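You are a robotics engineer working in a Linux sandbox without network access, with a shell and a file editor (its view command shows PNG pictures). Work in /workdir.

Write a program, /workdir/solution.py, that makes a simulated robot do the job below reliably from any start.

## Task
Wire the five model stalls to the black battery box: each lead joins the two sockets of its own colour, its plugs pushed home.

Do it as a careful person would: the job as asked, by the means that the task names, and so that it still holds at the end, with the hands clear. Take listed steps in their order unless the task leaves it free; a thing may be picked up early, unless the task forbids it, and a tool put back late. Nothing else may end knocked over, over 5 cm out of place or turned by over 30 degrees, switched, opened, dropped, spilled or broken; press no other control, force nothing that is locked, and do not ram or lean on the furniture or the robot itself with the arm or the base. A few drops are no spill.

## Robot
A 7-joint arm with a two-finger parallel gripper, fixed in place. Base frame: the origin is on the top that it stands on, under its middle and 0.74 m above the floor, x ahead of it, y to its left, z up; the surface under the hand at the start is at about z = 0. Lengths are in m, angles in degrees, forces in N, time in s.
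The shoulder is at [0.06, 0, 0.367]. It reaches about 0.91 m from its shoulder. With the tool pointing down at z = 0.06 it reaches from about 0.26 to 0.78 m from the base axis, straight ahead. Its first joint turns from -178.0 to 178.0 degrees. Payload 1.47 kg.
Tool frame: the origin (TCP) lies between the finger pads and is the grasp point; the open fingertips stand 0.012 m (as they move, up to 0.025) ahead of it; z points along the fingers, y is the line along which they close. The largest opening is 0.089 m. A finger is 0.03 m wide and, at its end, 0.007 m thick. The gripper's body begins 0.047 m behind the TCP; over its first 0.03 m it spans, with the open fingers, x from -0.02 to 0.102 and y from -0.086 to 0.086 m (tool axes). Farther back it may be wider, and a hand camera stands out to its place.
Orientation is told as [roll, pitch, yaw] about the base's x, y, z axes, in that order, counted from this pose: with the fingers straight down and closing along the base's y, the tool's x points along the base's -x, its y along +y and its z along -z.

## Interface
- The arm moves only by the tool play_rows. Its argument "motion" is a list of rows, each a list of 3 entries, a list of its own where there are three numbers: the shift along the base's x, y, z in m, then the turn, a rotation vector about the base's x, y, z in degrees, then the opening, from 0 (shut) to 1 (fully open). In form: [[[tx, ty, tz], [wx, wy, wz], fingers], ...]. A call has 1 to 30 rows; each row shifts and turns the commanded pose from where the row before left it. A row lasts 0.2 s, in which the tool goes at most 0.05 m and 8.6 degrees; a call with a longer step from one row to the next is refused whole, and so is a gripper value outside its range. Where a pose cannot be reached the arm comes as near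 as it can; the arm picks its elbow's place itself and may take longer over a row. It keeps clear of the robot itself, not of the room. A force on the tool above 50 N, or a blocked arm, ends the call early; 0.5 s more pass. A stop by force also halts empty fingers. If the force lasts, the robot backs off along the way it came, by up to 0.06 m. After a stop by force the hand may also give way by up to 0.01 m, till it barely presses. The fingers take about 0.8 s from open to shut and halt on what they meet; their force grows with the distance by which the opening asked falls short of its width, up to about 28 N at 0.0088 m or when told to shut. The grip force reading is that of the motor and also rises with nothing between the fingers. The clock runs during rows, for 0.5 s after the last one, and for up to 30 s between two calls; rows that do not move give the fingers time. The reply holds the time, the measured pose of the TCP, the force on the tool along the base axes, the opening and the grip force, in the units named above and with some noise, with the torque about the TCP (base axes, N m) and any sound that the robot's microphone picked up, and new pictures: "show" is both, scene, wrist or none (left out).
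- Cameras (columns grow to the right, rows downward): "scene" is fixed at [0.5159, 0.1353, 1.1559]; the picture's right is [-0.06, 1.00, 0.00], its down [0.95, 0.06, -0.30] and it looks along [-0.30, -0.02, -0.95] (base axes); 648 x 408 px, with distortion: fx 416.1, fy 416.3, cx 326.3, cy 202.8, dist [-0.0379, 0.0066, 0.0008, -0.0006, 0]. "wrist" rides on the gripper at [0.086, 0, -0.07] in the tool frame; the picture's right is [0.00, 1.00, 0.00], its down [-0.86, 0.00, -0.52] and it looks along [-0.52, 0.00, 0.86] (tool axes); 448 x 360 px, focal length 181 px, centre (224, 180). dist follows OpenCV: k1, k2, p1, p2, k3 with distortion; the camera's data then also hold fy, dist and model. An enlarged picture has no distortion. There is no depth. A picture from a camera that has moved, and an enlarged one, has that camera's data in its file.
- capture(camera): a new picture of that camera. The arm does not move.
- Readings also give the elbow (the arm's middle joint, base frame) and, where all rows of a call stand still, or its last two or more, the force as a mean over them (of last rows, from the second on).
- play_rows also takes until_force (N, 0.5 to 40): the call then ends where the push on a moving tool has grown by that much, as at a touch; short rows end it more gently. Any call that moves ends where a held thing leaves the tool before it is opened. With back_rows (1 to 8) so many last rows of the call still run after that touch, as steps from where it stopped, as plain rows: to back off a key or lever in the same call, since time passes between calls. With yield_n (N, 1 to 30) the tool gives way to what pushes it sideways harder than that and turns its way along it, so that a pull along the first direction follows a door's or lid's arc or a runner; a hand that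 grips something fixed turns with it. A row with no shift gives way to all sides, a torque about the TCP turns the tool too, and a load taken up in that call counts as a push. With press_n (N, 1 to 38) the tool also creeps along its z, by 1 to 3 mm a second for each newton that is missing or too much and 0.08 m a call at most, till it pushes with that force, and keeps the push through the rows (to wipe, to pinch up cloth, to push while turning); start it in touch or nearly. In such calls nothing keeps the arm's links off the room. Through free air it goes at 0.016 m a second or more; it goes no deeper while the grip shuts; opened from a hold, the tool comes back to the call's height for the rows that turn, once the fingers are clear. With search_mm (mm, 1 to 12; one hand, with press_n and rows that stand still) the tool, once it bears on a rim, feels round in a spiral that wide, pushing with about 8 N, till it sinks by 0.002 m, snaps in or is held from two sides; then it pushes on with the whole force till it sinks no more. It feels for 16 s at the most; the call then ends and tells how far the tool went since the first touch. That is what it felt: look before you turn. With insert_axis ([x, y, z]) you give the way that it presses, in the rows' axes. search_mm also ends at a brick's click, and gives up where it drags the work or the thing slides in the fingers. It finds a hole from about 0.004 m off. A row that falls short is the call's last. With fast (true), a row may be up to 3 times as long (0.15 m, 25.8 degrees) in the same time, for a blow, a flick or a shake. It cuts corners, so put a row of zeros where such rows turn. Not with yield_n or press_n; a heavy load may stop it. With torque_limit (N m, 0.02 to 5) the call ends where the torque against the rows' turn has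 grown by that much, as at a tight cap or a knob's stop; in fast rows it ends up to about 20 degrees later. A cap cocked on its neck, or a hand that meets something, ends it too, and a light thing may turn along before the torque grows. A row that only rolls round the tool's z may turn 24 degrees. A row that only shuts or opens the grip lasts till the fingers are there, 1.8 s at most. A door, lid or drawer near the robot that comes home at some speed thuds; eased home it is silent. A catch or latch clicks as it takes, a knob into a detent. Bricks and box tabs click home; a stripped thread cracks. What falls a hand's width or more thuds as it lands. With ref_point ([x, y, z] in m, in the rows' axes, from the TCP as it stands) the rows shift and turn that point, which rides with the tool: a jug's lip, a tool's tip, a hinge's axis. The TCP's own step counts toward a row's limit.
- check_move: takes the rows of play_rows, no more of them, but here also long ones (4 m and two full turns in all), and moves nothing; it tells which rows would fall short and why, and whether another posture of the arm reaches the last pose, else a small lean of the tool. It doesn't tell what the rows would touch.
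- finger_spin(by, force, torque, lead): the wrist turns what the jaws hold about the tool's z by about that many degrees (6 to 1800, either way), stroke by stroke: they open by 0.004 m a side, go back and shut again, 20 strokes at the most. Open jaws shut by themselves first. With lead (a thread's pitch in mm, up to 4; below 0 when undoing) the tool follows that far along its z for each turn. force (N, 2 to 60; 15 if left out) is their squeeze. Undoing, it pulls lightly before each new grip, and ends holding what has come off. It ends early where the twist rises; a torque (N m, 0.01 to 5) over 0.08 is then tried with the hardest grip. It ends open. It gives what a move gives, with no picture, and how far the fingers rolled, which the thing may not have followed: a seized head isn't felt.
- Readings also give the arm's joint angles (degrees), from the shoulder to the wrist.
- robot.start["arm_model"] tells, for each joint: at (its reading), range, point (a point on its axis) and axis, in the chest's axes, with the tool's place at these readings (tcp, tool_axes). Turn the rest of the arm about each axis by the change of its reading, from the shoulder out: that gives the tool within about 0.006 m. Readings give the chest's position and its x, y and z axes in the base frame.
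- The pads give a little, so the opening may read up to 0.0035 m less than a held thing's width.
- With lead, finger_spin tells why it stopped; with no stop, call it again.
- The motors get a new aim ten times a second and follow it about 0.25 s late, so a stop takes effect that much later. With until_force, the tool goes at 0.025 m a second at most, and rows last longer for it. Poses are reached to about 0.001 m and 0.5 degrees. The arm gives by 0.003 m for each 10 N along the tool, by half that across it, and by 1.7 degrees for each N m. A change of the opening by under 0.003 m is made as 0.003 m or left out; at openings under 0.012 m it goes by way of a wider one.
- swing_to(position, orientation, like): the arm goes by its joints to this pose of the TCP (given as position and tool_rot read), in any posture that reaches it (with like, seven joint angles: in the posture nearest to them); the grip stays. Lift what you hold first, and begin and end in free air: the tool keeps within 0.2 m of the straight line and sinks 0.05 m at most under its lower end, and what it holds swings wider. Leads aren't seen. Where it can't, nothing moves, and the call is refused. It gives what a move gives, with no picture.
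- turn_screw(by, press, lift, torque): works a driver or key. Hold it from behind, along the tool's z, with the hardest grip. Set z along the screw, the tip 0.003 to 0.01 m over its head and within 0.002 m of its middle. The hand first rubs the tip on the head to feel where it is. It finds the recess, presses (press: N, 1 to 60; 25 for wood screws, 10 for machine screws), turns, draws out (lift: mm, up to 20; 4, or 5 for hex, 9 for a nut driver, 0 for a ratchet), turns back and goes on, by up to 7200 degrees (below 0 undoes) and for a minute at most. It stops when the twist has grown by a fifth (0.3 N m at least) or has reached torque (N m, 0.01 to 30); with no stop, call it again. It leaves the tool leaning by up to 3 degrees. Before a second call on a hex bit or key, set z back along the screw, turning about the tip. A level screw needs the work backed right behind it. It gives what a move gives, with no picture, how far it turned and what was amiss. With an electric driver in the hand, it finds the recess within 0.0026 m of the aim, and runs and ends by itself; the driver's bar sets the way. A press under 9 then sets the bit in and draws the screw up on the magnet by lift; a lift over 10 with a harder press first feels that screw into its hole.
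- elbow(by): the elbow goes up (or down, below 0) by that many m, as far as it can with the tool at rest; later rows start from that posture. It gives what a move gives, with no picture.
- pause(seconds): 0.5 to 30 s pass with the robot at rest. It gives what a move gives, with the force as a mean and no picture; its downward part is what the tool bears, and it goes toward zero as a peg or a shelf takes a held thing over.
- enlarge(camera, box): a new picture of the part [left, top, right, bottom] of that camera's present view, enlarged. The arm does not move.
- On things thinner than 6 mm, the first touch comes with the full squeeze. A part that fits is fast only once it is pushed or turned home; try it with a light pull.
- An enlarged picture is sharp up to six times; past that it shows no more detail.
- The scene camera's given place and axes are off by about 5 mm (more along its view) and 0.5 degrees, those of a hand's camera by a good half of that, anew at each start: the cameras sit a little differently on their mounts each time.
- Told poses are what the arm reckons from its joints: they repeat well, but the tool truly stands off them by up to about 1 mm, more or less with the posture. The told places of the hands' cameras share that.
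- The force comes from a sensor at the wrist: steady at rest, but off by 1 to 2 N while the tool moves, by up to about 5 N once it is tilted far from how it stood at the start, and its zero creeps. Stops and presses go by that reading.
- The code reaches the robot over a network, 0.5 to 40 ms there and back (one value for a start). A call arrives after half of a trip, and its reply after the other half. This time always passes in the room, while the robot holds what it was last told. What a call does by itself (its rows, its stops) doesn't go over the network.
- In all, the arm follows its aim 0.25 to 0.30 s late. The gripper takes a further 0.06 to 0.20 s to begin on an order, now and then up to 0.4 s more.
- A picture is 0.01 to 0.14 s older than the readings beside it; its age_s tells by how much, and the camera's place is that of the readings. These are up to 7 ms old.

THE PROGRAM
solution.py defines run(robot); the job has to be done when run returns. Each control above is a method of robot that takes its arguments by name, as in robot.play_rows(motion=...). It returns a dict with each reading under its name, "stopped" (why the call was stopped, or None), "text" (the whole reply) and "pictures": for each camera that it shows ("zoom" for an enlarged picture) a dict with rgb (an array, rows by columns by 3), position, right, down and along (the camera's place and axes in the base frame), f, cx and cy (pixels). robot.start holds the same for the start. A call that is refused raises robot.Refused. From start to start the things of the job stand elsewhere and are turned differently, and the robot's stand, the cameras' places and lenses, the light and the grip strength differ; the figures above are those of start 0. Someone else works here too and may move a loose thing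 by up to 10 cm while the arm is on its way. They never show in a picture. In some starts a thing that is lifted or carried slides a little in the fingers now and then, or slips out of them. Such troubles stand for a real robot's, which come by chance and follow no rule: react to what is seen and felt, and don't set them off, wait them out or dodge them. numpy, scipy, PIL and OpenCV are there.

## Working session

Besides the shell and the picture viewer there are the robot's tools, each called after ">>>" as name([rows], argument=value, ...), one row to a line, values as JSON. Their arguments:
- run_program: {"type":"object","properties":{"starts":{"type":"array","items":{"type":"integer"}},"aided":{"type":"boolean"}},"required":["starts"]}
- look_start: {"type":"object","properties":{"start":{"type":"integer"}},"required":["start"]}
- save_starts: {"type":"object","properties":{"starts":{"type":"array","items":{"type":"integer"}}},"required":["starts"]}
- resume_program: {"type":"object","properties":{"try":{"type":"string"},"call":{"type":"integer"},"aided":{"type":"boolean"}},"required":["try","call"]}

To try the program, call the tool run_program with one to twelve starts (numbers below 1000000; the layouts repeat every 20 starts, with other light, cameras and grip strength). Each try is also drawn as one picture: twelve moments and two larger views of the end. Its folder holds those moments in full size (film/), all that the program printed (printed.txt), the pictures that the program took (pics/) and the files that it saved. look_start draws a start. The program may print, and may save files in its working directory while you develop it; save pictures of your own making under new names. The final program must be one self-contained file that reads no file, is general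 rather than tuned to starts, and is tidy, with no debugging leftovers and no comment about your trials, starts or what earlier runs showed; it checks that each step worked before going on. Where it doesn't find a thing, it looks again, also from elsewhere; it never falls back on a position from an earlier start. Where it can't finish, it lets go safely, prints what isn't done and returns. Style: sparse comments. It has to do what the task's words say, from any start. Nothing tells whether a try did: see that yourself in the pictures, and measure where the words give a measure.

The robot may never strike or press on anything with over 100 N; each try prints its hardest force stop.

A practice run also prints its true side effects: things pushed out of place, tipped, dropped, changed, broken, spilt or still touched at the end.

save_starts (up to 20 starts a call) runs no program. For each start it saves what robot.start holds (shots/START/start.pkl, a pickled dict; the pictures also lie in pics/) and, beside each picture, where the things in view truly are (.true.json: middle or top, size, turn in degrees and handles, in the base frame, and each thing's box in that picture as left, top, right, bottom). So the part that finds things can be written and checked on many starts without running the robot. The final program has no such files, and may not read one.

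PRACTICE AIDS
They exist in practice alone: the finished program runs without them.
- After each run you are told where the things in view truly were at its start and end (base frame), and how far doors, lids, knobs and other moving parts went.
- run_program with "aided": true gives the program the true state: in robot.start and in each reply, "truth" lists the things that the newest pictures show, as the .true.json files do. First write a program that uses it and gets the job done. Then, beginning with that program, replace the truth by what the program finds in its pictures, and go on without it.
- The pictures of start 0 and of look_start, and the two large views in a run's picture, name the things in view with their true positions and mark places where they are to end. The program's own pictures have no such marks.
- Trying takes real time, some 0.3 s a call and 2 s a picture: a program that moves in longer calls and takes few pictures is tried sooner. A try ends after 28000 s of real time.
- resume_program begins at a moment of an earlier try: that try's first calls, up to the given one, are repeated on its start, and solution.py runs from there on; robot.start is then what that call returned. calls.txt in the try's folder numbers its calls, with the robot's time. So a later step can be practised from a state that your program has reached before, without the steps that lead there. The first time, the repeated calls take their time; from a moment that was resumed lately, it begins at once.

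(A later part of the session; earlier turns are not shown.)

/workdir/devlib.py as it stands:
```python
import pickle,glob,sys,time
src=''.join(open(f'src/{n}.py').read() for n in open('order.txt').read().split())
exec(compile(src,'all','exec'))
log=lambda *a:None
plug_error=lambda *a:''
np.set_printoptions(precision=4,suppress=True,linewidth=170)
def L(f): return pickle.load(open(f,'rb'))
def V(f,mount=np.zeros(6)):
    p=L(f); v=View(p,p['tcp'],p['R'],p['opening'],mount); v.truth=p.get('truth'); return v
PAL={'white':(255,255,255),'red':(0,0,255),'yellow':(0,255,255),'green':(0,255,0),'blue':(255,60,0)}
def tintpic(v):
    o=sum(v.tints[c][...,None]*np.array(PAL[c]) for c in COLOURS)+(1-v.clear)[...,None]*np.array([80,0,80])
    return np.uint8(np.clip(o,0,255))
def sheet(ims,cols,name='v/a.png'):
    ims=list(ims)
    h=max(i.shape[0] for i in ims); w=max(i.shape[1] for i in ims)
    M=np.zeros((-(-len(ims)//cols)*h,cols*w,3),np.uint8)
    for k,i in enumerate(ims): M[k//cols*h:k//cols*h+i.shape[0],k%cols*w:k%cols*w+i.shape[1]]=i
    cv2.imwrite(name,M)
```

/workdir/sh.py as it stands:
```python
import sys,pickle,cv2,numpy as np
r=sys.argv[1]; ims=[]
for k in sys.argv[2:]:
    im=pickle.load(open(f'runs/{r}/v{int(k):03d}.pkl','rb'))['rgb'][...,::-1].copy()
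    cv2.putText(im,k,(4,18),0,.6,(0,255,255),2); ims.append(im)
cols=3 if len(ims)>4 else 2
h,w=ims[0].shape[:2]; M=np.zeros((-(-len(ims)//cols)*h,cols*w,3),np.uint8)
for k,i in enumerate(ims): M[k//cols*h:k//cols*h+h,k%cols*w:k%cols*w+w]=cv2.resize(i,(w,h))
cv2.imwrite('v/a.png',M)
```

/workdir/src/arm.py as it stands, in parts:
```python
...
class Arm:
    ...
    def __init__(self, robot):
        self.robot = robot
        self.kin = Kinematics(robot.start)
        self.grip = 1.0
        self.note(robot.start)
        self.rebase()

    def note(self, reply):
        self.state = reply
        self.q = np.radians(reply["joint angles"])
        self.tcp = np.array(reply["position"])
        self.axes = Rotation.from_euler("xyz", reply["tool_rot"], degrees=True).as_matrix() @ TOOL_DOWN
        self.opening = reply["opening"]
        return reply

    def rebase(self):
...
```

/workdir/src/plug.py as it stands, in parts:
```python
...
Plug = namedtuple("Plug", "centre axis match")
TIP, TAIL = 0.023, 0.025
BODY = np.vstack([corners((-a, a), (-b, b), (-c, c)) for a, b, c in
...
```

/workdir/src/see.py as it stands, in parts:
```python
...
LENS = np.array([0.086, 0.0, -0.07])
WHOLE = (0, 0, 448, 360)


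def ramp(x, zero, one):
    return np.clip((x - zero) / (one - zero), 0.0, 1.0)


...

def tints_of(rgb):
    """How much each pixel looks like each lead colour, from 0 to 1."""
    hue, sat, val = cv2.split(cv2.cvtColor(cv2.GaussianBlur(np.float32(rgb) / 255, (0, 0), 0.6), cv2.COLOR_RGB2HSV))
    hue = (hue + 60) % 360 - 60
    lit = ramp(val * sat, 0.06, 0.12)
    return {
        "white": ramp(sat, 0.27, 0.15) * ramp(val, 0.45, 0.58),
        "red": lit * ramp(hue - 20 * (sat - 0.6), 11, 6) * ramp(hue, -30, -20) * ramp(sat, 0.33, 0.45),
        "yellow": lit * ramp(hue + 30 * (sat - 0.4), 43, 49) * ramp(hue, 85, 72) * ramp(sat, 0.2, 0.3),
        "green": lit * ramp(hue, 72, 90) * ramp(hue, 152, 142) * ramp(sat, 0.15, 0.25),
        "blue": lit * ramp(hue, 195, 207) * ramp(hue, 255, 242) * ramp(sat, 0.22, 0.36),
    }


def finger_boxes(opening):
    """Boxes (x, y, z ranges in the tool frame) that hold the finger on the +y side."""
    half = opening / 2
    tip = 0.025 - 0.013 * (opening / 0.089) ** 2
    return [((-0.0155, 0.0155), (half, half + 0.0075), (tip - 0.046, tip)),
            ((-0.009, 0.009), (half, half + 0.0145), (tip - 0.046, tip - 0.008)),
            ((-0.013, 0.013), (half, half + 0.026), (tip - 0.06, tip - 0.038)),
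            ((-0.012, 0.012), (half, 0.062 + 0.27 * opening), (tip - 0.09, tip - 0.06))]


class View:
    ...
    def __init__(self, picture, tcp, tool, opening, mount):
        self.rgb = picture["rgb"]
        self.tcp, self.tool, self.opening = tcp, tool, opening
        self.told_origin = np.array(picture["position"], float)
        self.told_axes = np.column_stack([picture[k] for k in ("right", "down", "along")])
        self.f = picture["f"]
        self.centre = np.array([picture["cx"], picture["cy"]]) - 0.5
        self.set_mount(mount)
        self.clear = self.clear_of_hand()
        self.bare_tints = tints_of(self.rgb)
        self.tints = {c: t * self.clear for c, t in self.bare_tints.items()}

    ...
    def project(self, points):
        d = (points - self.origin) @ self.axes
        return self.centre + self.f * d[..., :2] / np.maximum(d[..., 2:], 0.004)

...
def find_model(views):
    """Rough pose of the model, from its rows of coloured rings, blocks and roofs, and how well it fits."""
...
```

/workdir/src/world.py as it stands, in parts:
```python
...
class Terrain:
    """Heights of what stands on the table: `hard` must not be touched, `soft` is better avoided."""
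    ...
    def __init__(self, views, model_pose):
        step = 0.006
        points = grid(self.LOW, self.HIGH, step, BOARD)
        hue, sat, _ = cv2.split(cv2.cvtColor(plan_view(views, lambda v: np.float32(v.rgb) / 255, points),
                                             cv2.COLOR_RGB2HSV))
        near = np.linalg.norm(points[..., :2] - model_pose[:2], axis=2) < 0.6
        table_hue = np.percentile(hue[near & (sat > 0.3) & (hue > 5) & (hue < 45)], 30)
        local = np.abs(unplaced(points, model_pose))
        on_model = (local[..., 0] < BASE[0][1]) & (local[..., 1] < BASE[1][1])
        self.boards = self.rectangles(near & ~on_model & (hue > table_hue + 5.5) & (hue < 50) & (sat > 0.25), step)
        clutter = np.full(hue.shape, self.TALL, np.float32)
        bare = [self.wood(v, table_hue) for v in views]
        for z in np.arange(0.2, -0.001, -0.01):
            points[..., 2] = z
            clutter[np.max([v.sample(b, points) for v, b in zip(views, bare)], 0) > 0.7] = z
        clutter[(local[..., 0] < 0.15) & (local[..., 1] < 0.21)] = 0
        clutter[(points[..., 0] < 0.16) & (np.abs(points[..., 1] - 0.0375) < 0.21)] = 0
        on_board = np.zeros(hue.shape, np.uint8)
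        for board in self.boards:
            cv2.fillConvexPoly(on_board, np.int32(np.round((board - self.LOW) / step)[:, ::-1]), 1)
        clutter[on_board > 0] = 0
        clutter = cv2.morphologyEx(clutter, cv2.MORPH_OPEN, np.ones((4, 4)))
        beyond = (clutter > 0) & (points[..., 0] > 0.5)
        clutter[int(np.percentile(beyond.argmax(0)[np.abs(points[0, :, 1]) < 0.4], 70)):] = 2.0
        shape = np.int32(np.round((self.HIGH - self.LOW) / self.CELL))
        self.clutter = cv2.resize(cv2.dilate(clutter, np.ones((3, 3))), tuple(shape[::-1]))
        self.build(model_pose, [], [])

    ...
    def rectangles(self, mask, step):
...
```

>>> resume_program(try="011_start4", call=46, aided=true)

```text
start 4: the program ran to its end; ended at 238 s after 144 calls; force stops 0; side effects: none; picture: runs/013_start4/film.png
truly, at the start (base frame, m): red lead middle [0.323, 0.366, 0.016]; red plug middle [0.2, 0.382, 0.02], turned -87.0 degrees; red plug middle [0.202, 0.34, 0.02], turned -87.0 degrees; yellow lead middle [0.284, -0.191, 0.016]; yellow plug middle [0.161, -0.186, 0.02], turned -82.0 degrees; yellow plug middle [0.166, -0.228, 0.02], turned -82.0 degrees; green lead middle [0.295, -0.275, 0.016]; green plug middle [0.172, -0.27, 0.02], turned -82.0 degrees; green plug middle [0.177, -0.311, 0.02], turned -82.0 degrees; blue lead middle [0.319, 0.446, 0.016]; blue plug middle [0.196, 0.462, 0.02], turned -87.0 degrees; blue plug middle [0.198, 0.42, 0.02], turned -87.0 degrees; white lead middle [0.326, 0.286, 0.016]; white plug middle [0.204, 0.302, 0.02], turned -87.0 degrees; white plug middle [0.206, 0.26, 0.02], turned -87.0 degrees; model stall street middle [0.332, 0.048, 0.04], turned -89.0 degrees
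truly, at the end (base frame, m): red lead middle [0.323, 0.366, 0.016]; red plug middle [0.2, 0.382, 0.02], turned -87.0 degrees; red plug middle [0.202, 0.34, 0.02], turned -87.0 degrees; yellow lead middle [0.284, -0.191, 0.016]; green lead middle [0.295, -0.275, 0.016]; blue lead middle [0.319, 0.446, 0.016]; blue plug middle [0.196, 0.461, 0.02], turned -87.0 degrees; blue plug middle [0.198, 0.42, 0.02], turned -87.0 degrees; white lead middle [0.323, 0.149, 0.055]; white plug middle [0.25, 0.294, 0.02], turned 148.0 degrees; white plug middle [0.26, 0.099, 0.057], turned -159.0 degrees; wide lead board middle [0.297, 0.365, 0.007], turned -87.0 degrees; model stall street middle [0.332, 0.048, 0.04], turned -89.0 degrees
```

```bash
cd /workdir && grep -v '  # ' runs/013_start4/log.txt | cut -c1-130; python3 sh.py 013_start4 $(grep 'held tilted' runs/013_start4/log.txt | awk '{print $NF}')
```

```text
===== (0.231, 0.28) 154.0 0.013
plugs white [(array([0.217, 0.285, 0.021]), 124, 2, 0.92, 'err[0.8 0.8 1.4]mm 57deg')]
sight [-0.  -0.9  0. ] 1 0.93 err[ 0.7 -0.1  0. ]mm 56deg
touch [0.2 0.1 0.8]
  held gripped [-8.5 -1.3 21.5] 75 world [0.2151 0.2843 0.02  ] pic 3
down [-0.672   0.1817  0.9525]
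gap 0.0128 0.1
tilt True [0.6, 0.8, -0.1] 0.0128
  held tilted [-4.9  0.2 31.5] 49 world [0.2244 0.2832 0.0211] pic 4
  held closed [-4.3 -0.4 32.2] 55 world [0.2235 0.2832 0.0211] pic 5
===== (0.26, 0.28) 175.0 0.013
plugs white [(array([0.221, 0.287, 0.02 ]), 125, 1, 0.92, 'err[ 0.4  0.1 -0.1]mm 69deg')]
sight [-0.2 -0.9  0. ] 0 0.93 err[ 0.2 -0.8  0. ]mm 69deg
touch [0.6 0.2 0.8]
  held gripped [-7.8 -0.5 21.7] 75 world [0.22   0.2881 0.02  ] pic 9
down [ 0.332  -0.1615  0.8525]
gap 0.0131 0.3
tilt True [1.0, 0.3, -0.2] 0.0131
  held tilted [ 0.2 12.1 41.6] 34 world [0.2415 0.2942 0.02  ] pic 10
  held closed [ 2.4 -1.4 45.4] 146 world [0.2359 0.281  0.02  ] pic 11
===== (0.26, 0.28) 175.0 0.0122
plugs white [(array([0.242, 0.302, 0.023]), 133, 2, 0.92, 'err[1.1 1.4 1.6]mm 2deg')]
sight [ 0.9 -0.5  0. ] -1 0.92 err[ 2.   0.9 -1. ]mm 1deg
touch [0.2 0.7 0.9]
  held gripped [-6.4 -0.2 22.2] 75 world [0.2401 0.3045 0.02  ] pic 15
down [-0.268   0.0385  0.8525]
gap 0.0163 17.6
tilt True [1.2, 0.3, 0.1] 0.012
  held tilted [-1.9 -1.3 18.2] 120 world [0.2629 0.2771 0.0295] pic 16
  held closed [-2.1 -1.5 18.3] 120 world [0.2629 0.2771 0.0295] pic 17
===== (0.3, 0.285) 175.0 0.0118
plugs white [(array([0.235, 0.298, 0.018]), 136, 3, 0.93, 'err[-0.1  1.8 -2.5]mm 12deg')]
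sight [ 1.4 -1.2  0. ] 0 0.92 err[1.3 0.6 0. ]mm 12deg
touch [0.3 0.4 0.7]
  held gripped [-7.6 -0.5 21.8] 75 world [0.2343 0.2987 0.02  ] pic 21
down [-0.068  -0.0615  1.0525]
gap 0.012 9.4
tilt False [1.1, 0.3, 0.1] 0.012
  held tilted [-4.6  0.8 30.9] 22 world [0.2938 0.286  0.021 ] pic 22
  held closed [-3.1  1.4 35.6] 30 world [0.289  0.2871 0.02  ] pic 23
===== (0.36, 0.3) 60.0 0.013
plugs white [(array([0.288, 0.291, 0.018]), 160, 1, 0.92, 'err[-0.4  0.3 -2.3]mm 1deg')]
sight [ 1.1 -0.2  0. ] 0 0.94 err[0.7 0.1 0. ]mm 0deg
touch [ 0.7 -0.1  1.2]
  held gripped [-7.4  0.5 22.3] 75 world [0.2869 0.292  0.02  ] pic 27
down [-0.2739  0.9079  0.9525]
gap 0.0131 0.2
tilt True [0.6, 0.1, -0.5] 0.0131
  held tilted [-8.2 -1.3 28.1] 31 world [0.3598 0.303  0.02  ] pic 28
  held closed [-8.3 -0.3 27.6] 30 world [0.3605 0.3018 0.02  ] pic 29
===== (0.27, 0.285) 165.0 0.0113
plugs white [(array([0.361, 0.315, 0.021]), 92, -3, 0.92, 'err[0.1 0.6 0.7]mm 90deg')]
sight [ 0.2 -1.   0. ] 0 0.93 err[ 0.3 -0.4  0. ]mm 90deg
touch [0.4 0.3 1. ]
  held gripped [-9.5 -1.5 21.4] 77 world [0.3601 0.3144 0.02  ] pic 33
down [-0.7935  0.0265  0.6525]
gap 0.0211 0.2
tilt True [1.2, 0.0, 0.4] 0.012
  held tilted [ 7.9 -0.7 25.3] 120 world [0.2618 0.2862 0.0356] pic 34
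  held closed [ 8.  -0.7 25.3] 121 world [0.2618 0.2862 0.0356] pic 35
```

View /workdir/v/a.png

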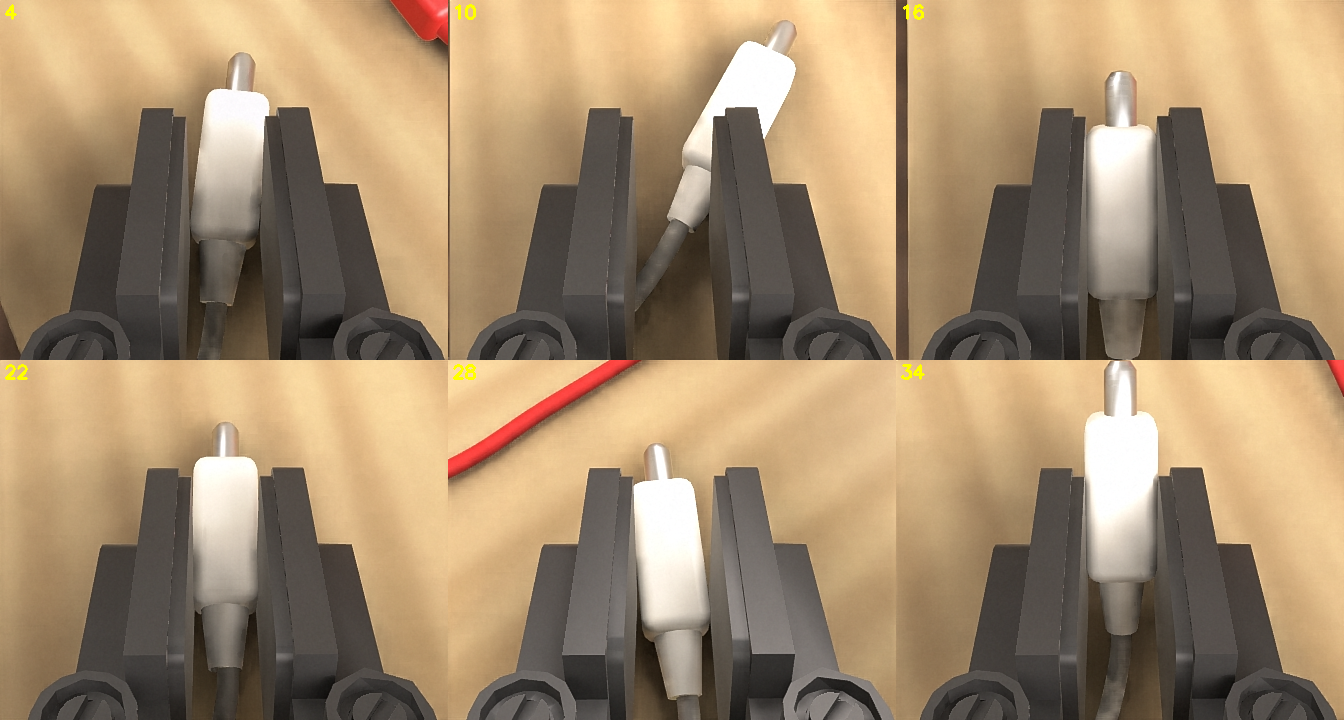

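```bash
cd /workdir
cat > t10.py <<'E'
from devlib import *
ims=[]
for k in (8,9,83):
    v=V(f'runs/011_start4/v{k:03d}.pkl'); ims+=[v.rgb[...,::-1],tintpic(v)]
    for t in v.truth:
        if t['name']=='yellow plug':
            p=np.int32(v.project(np.array(t['centre'])+[0,0,0.005]))
            if 0<p[0]<440 and 0<p[1]<350: print(k,v.rgb[p[1],p[0]],v.rgb[p[1],p[0]-18])
sheet(ims,2)
E
python3 t10.py
```

```text
8 [255 255 203] [255 230 173]
8 [255 255 203] [240 199 146]
9 [255 255 231] [255 252 187]
9 [253 253 218] [254 253 196]
83 [255 255 183] [196 161 116]
83 [255 254 187] [199 163 120]
```

View /workdir/v/a.png

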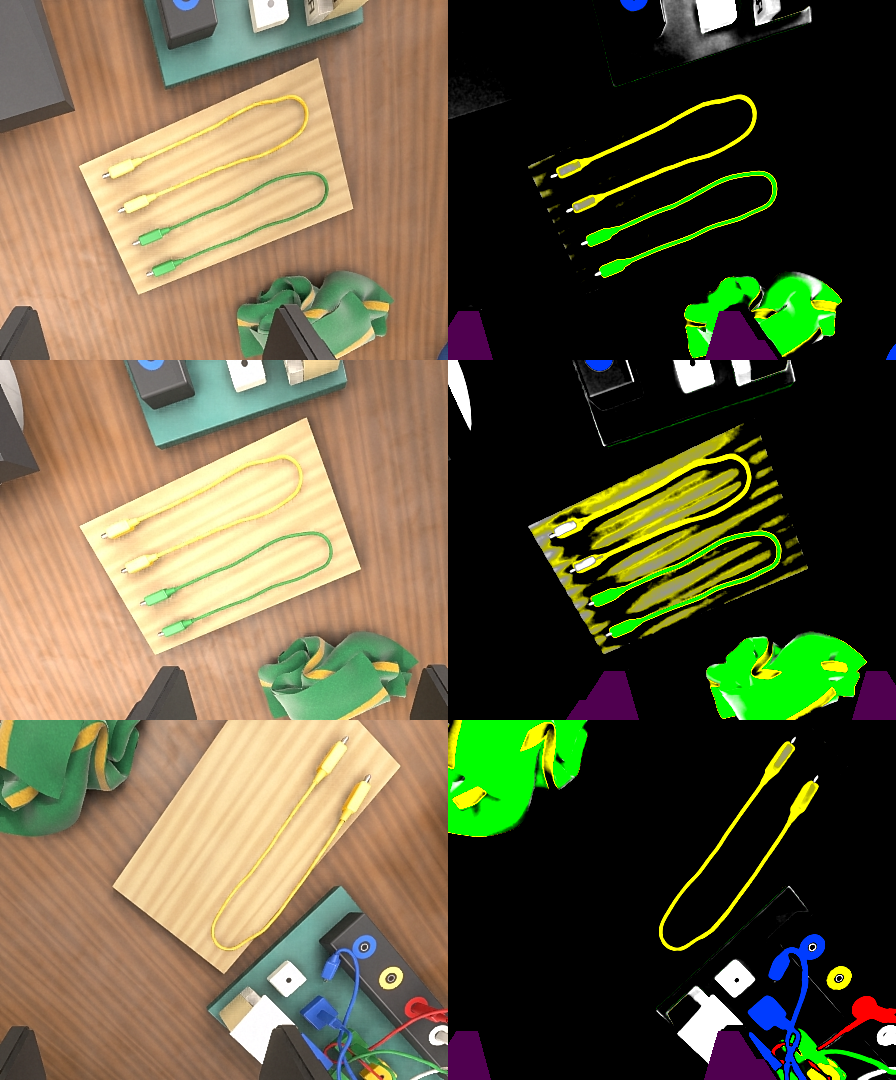

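```bash
cd /workdir && cp -r src src_v1 && python3 - <<'E'
import re
def sub(f,a,b):
    s=open(f).read(); assert a in s,(f,a); open(f,'w').write(s.replace(a,b,1))
sub('src/see.py','WHOLE = (0, 0, 448, 360)\n','')
s=open('src/see.py').read()
i=s.index('def tints_of'); j=s.index('def finger_boxes')
s=s[:i]+'''def tints_of(rgb, scale):
    """How much each pixel looks like each lead colour, from 0 to 1; `scale` is in pixels per metre."""
    rgb = cv2.GaussianBlur(np.float32(rgb) / 255, (0, 0), 0.6)
    red, green, blue = cv2.split(rgb)
    hue, sat, val = cv2.split(cv2.cvtColor(rgb, cv2.COLOR_RGB2HSV))
    hue = (hue + 60) % 360 - 60
    lit = ramp(val * sat, 0.06, 0.12)
    # Overexposed wood turns yellow and then white, but unlike a plug's highlight it does so over a wide area.
    clipped = ramp(green, 0.94, 0.98)
    glare = ramp(cv2.blur(clipped, (int(0.04 * scale) + 1,) * 2), 0.2, 0.3)
    pale = ramp(red, 0.96, 0.99) * ramp(blue - 0.6 * green, 0, 0.06)
    yellow = lit * ramp(hue + 30 * (sat - 0.4), 43, 49) * ramp(hue, 85, 72) * ramp(sat, 0.2, 0.3)
    return {
        "white": ramp(sat, 0.27, 0.15) * ramp(val, 0.45, 0.58) * (1 - glare * clipped * ramp(blue, 0.97, 0.92)),
        "red": lit * ramp(hue - 20 * (sat - 0.6), 11, 6) * ramp(hue, -30, -20) * ramp(sat, 0.33, 0.45),
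        "yellow": np.maximum(yellow * (1 - pale), clipped * pale * (1 - glare) * ramp(blue, 0.94, 0.9)),
        "green": lit * ramp(hue, 72, 90) * ramp(hue, 152, 142) * ramp(sat, 0.15, 0.25),
        "blue": lit * ramp(hue, 195, 207) * ramp(hue, 255, 242) * ramp(sat, 0.22, 0.36),
    }


'''+s[j:]
s=s.replace('''        self.bare_tints = tints_of(self.rgb)
        self.tints = {c: t * self.clear for c, t in self.bare_tints.items()}''','''        self.tints = {c: t * self.clear for c, t in tints_of(self.rgb, self.f / max(self.origin[2], 0.14)).items()}''')
open('src/see.py','w').write(s)
sub('src/plug.py','TIP, TAIL = 0.023, 0.025','TIP = 0.023')
sub('src/world.py','''        self.boards = self.rectangles(near & ~on_model & (hue > table_hue + 5.5) & (hue < 50) & (sat > 0.25), step)''',
'''        beside = near & ~on_model & (local[..., 0] < 0.24)
        self.boards = self.rectangles(beside & (hue > table_hue + 5.5) & (hue < 62) & (sat > 0.2), step)''')
sub('src/arm.py','''        self.grip = 1.0
''','''        self.grip, self.heard = 1.0, ""
''')
sub('src/arm.py','''        self.opening = reply["opening"]
''','''        self.opening = reply["opening"]
        self.heard += str(reply.get("heard") or "")
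''')
E
python3 t10.py >/dev/null; cat > t11.py <<'E'
from devlib import *
for d in sorted(glob.glob('runs/011*'))+['runs/010_start0']:
    vs=[V(d+f'/v00{k}.pkl') for k in range(4)]
    pose,sc=find_model(vs); T=Terrain(vs,pose); print(d,[(b.mean(0).round(3),np.linalg.norm(np.diff(b[:3],axis=0),axis=1).round(3)) for b in T.boards])
print([t for t in vs[0].truth if 'board' in t['name']])
E
python3 t11.py
```

```text
runs/011_start0 [(array([0.312, 0.27 ]), array([0.246, 0.282])), (array([ 0.307, -0.349]), array([0.284, 0.178]))]
runs/011_start12 [(array([0.258, 0.43 ]), array([0.259, 0.284])), (array([ 0.259, -0.197]), array([0.288, 0.179]))]
runs/011_start4 [(array([0.303, 0.373]), array([0.258, 0.286])), (array([ 0.27 , -0.231]), array([0.183, 0.286]))]
runs/010_start0 [(array([0.312, 0.267]), array([0.252, 0.282])), (array([ 0.308, -0.35 ]), array([0.284, 0.176]))]
[]
```

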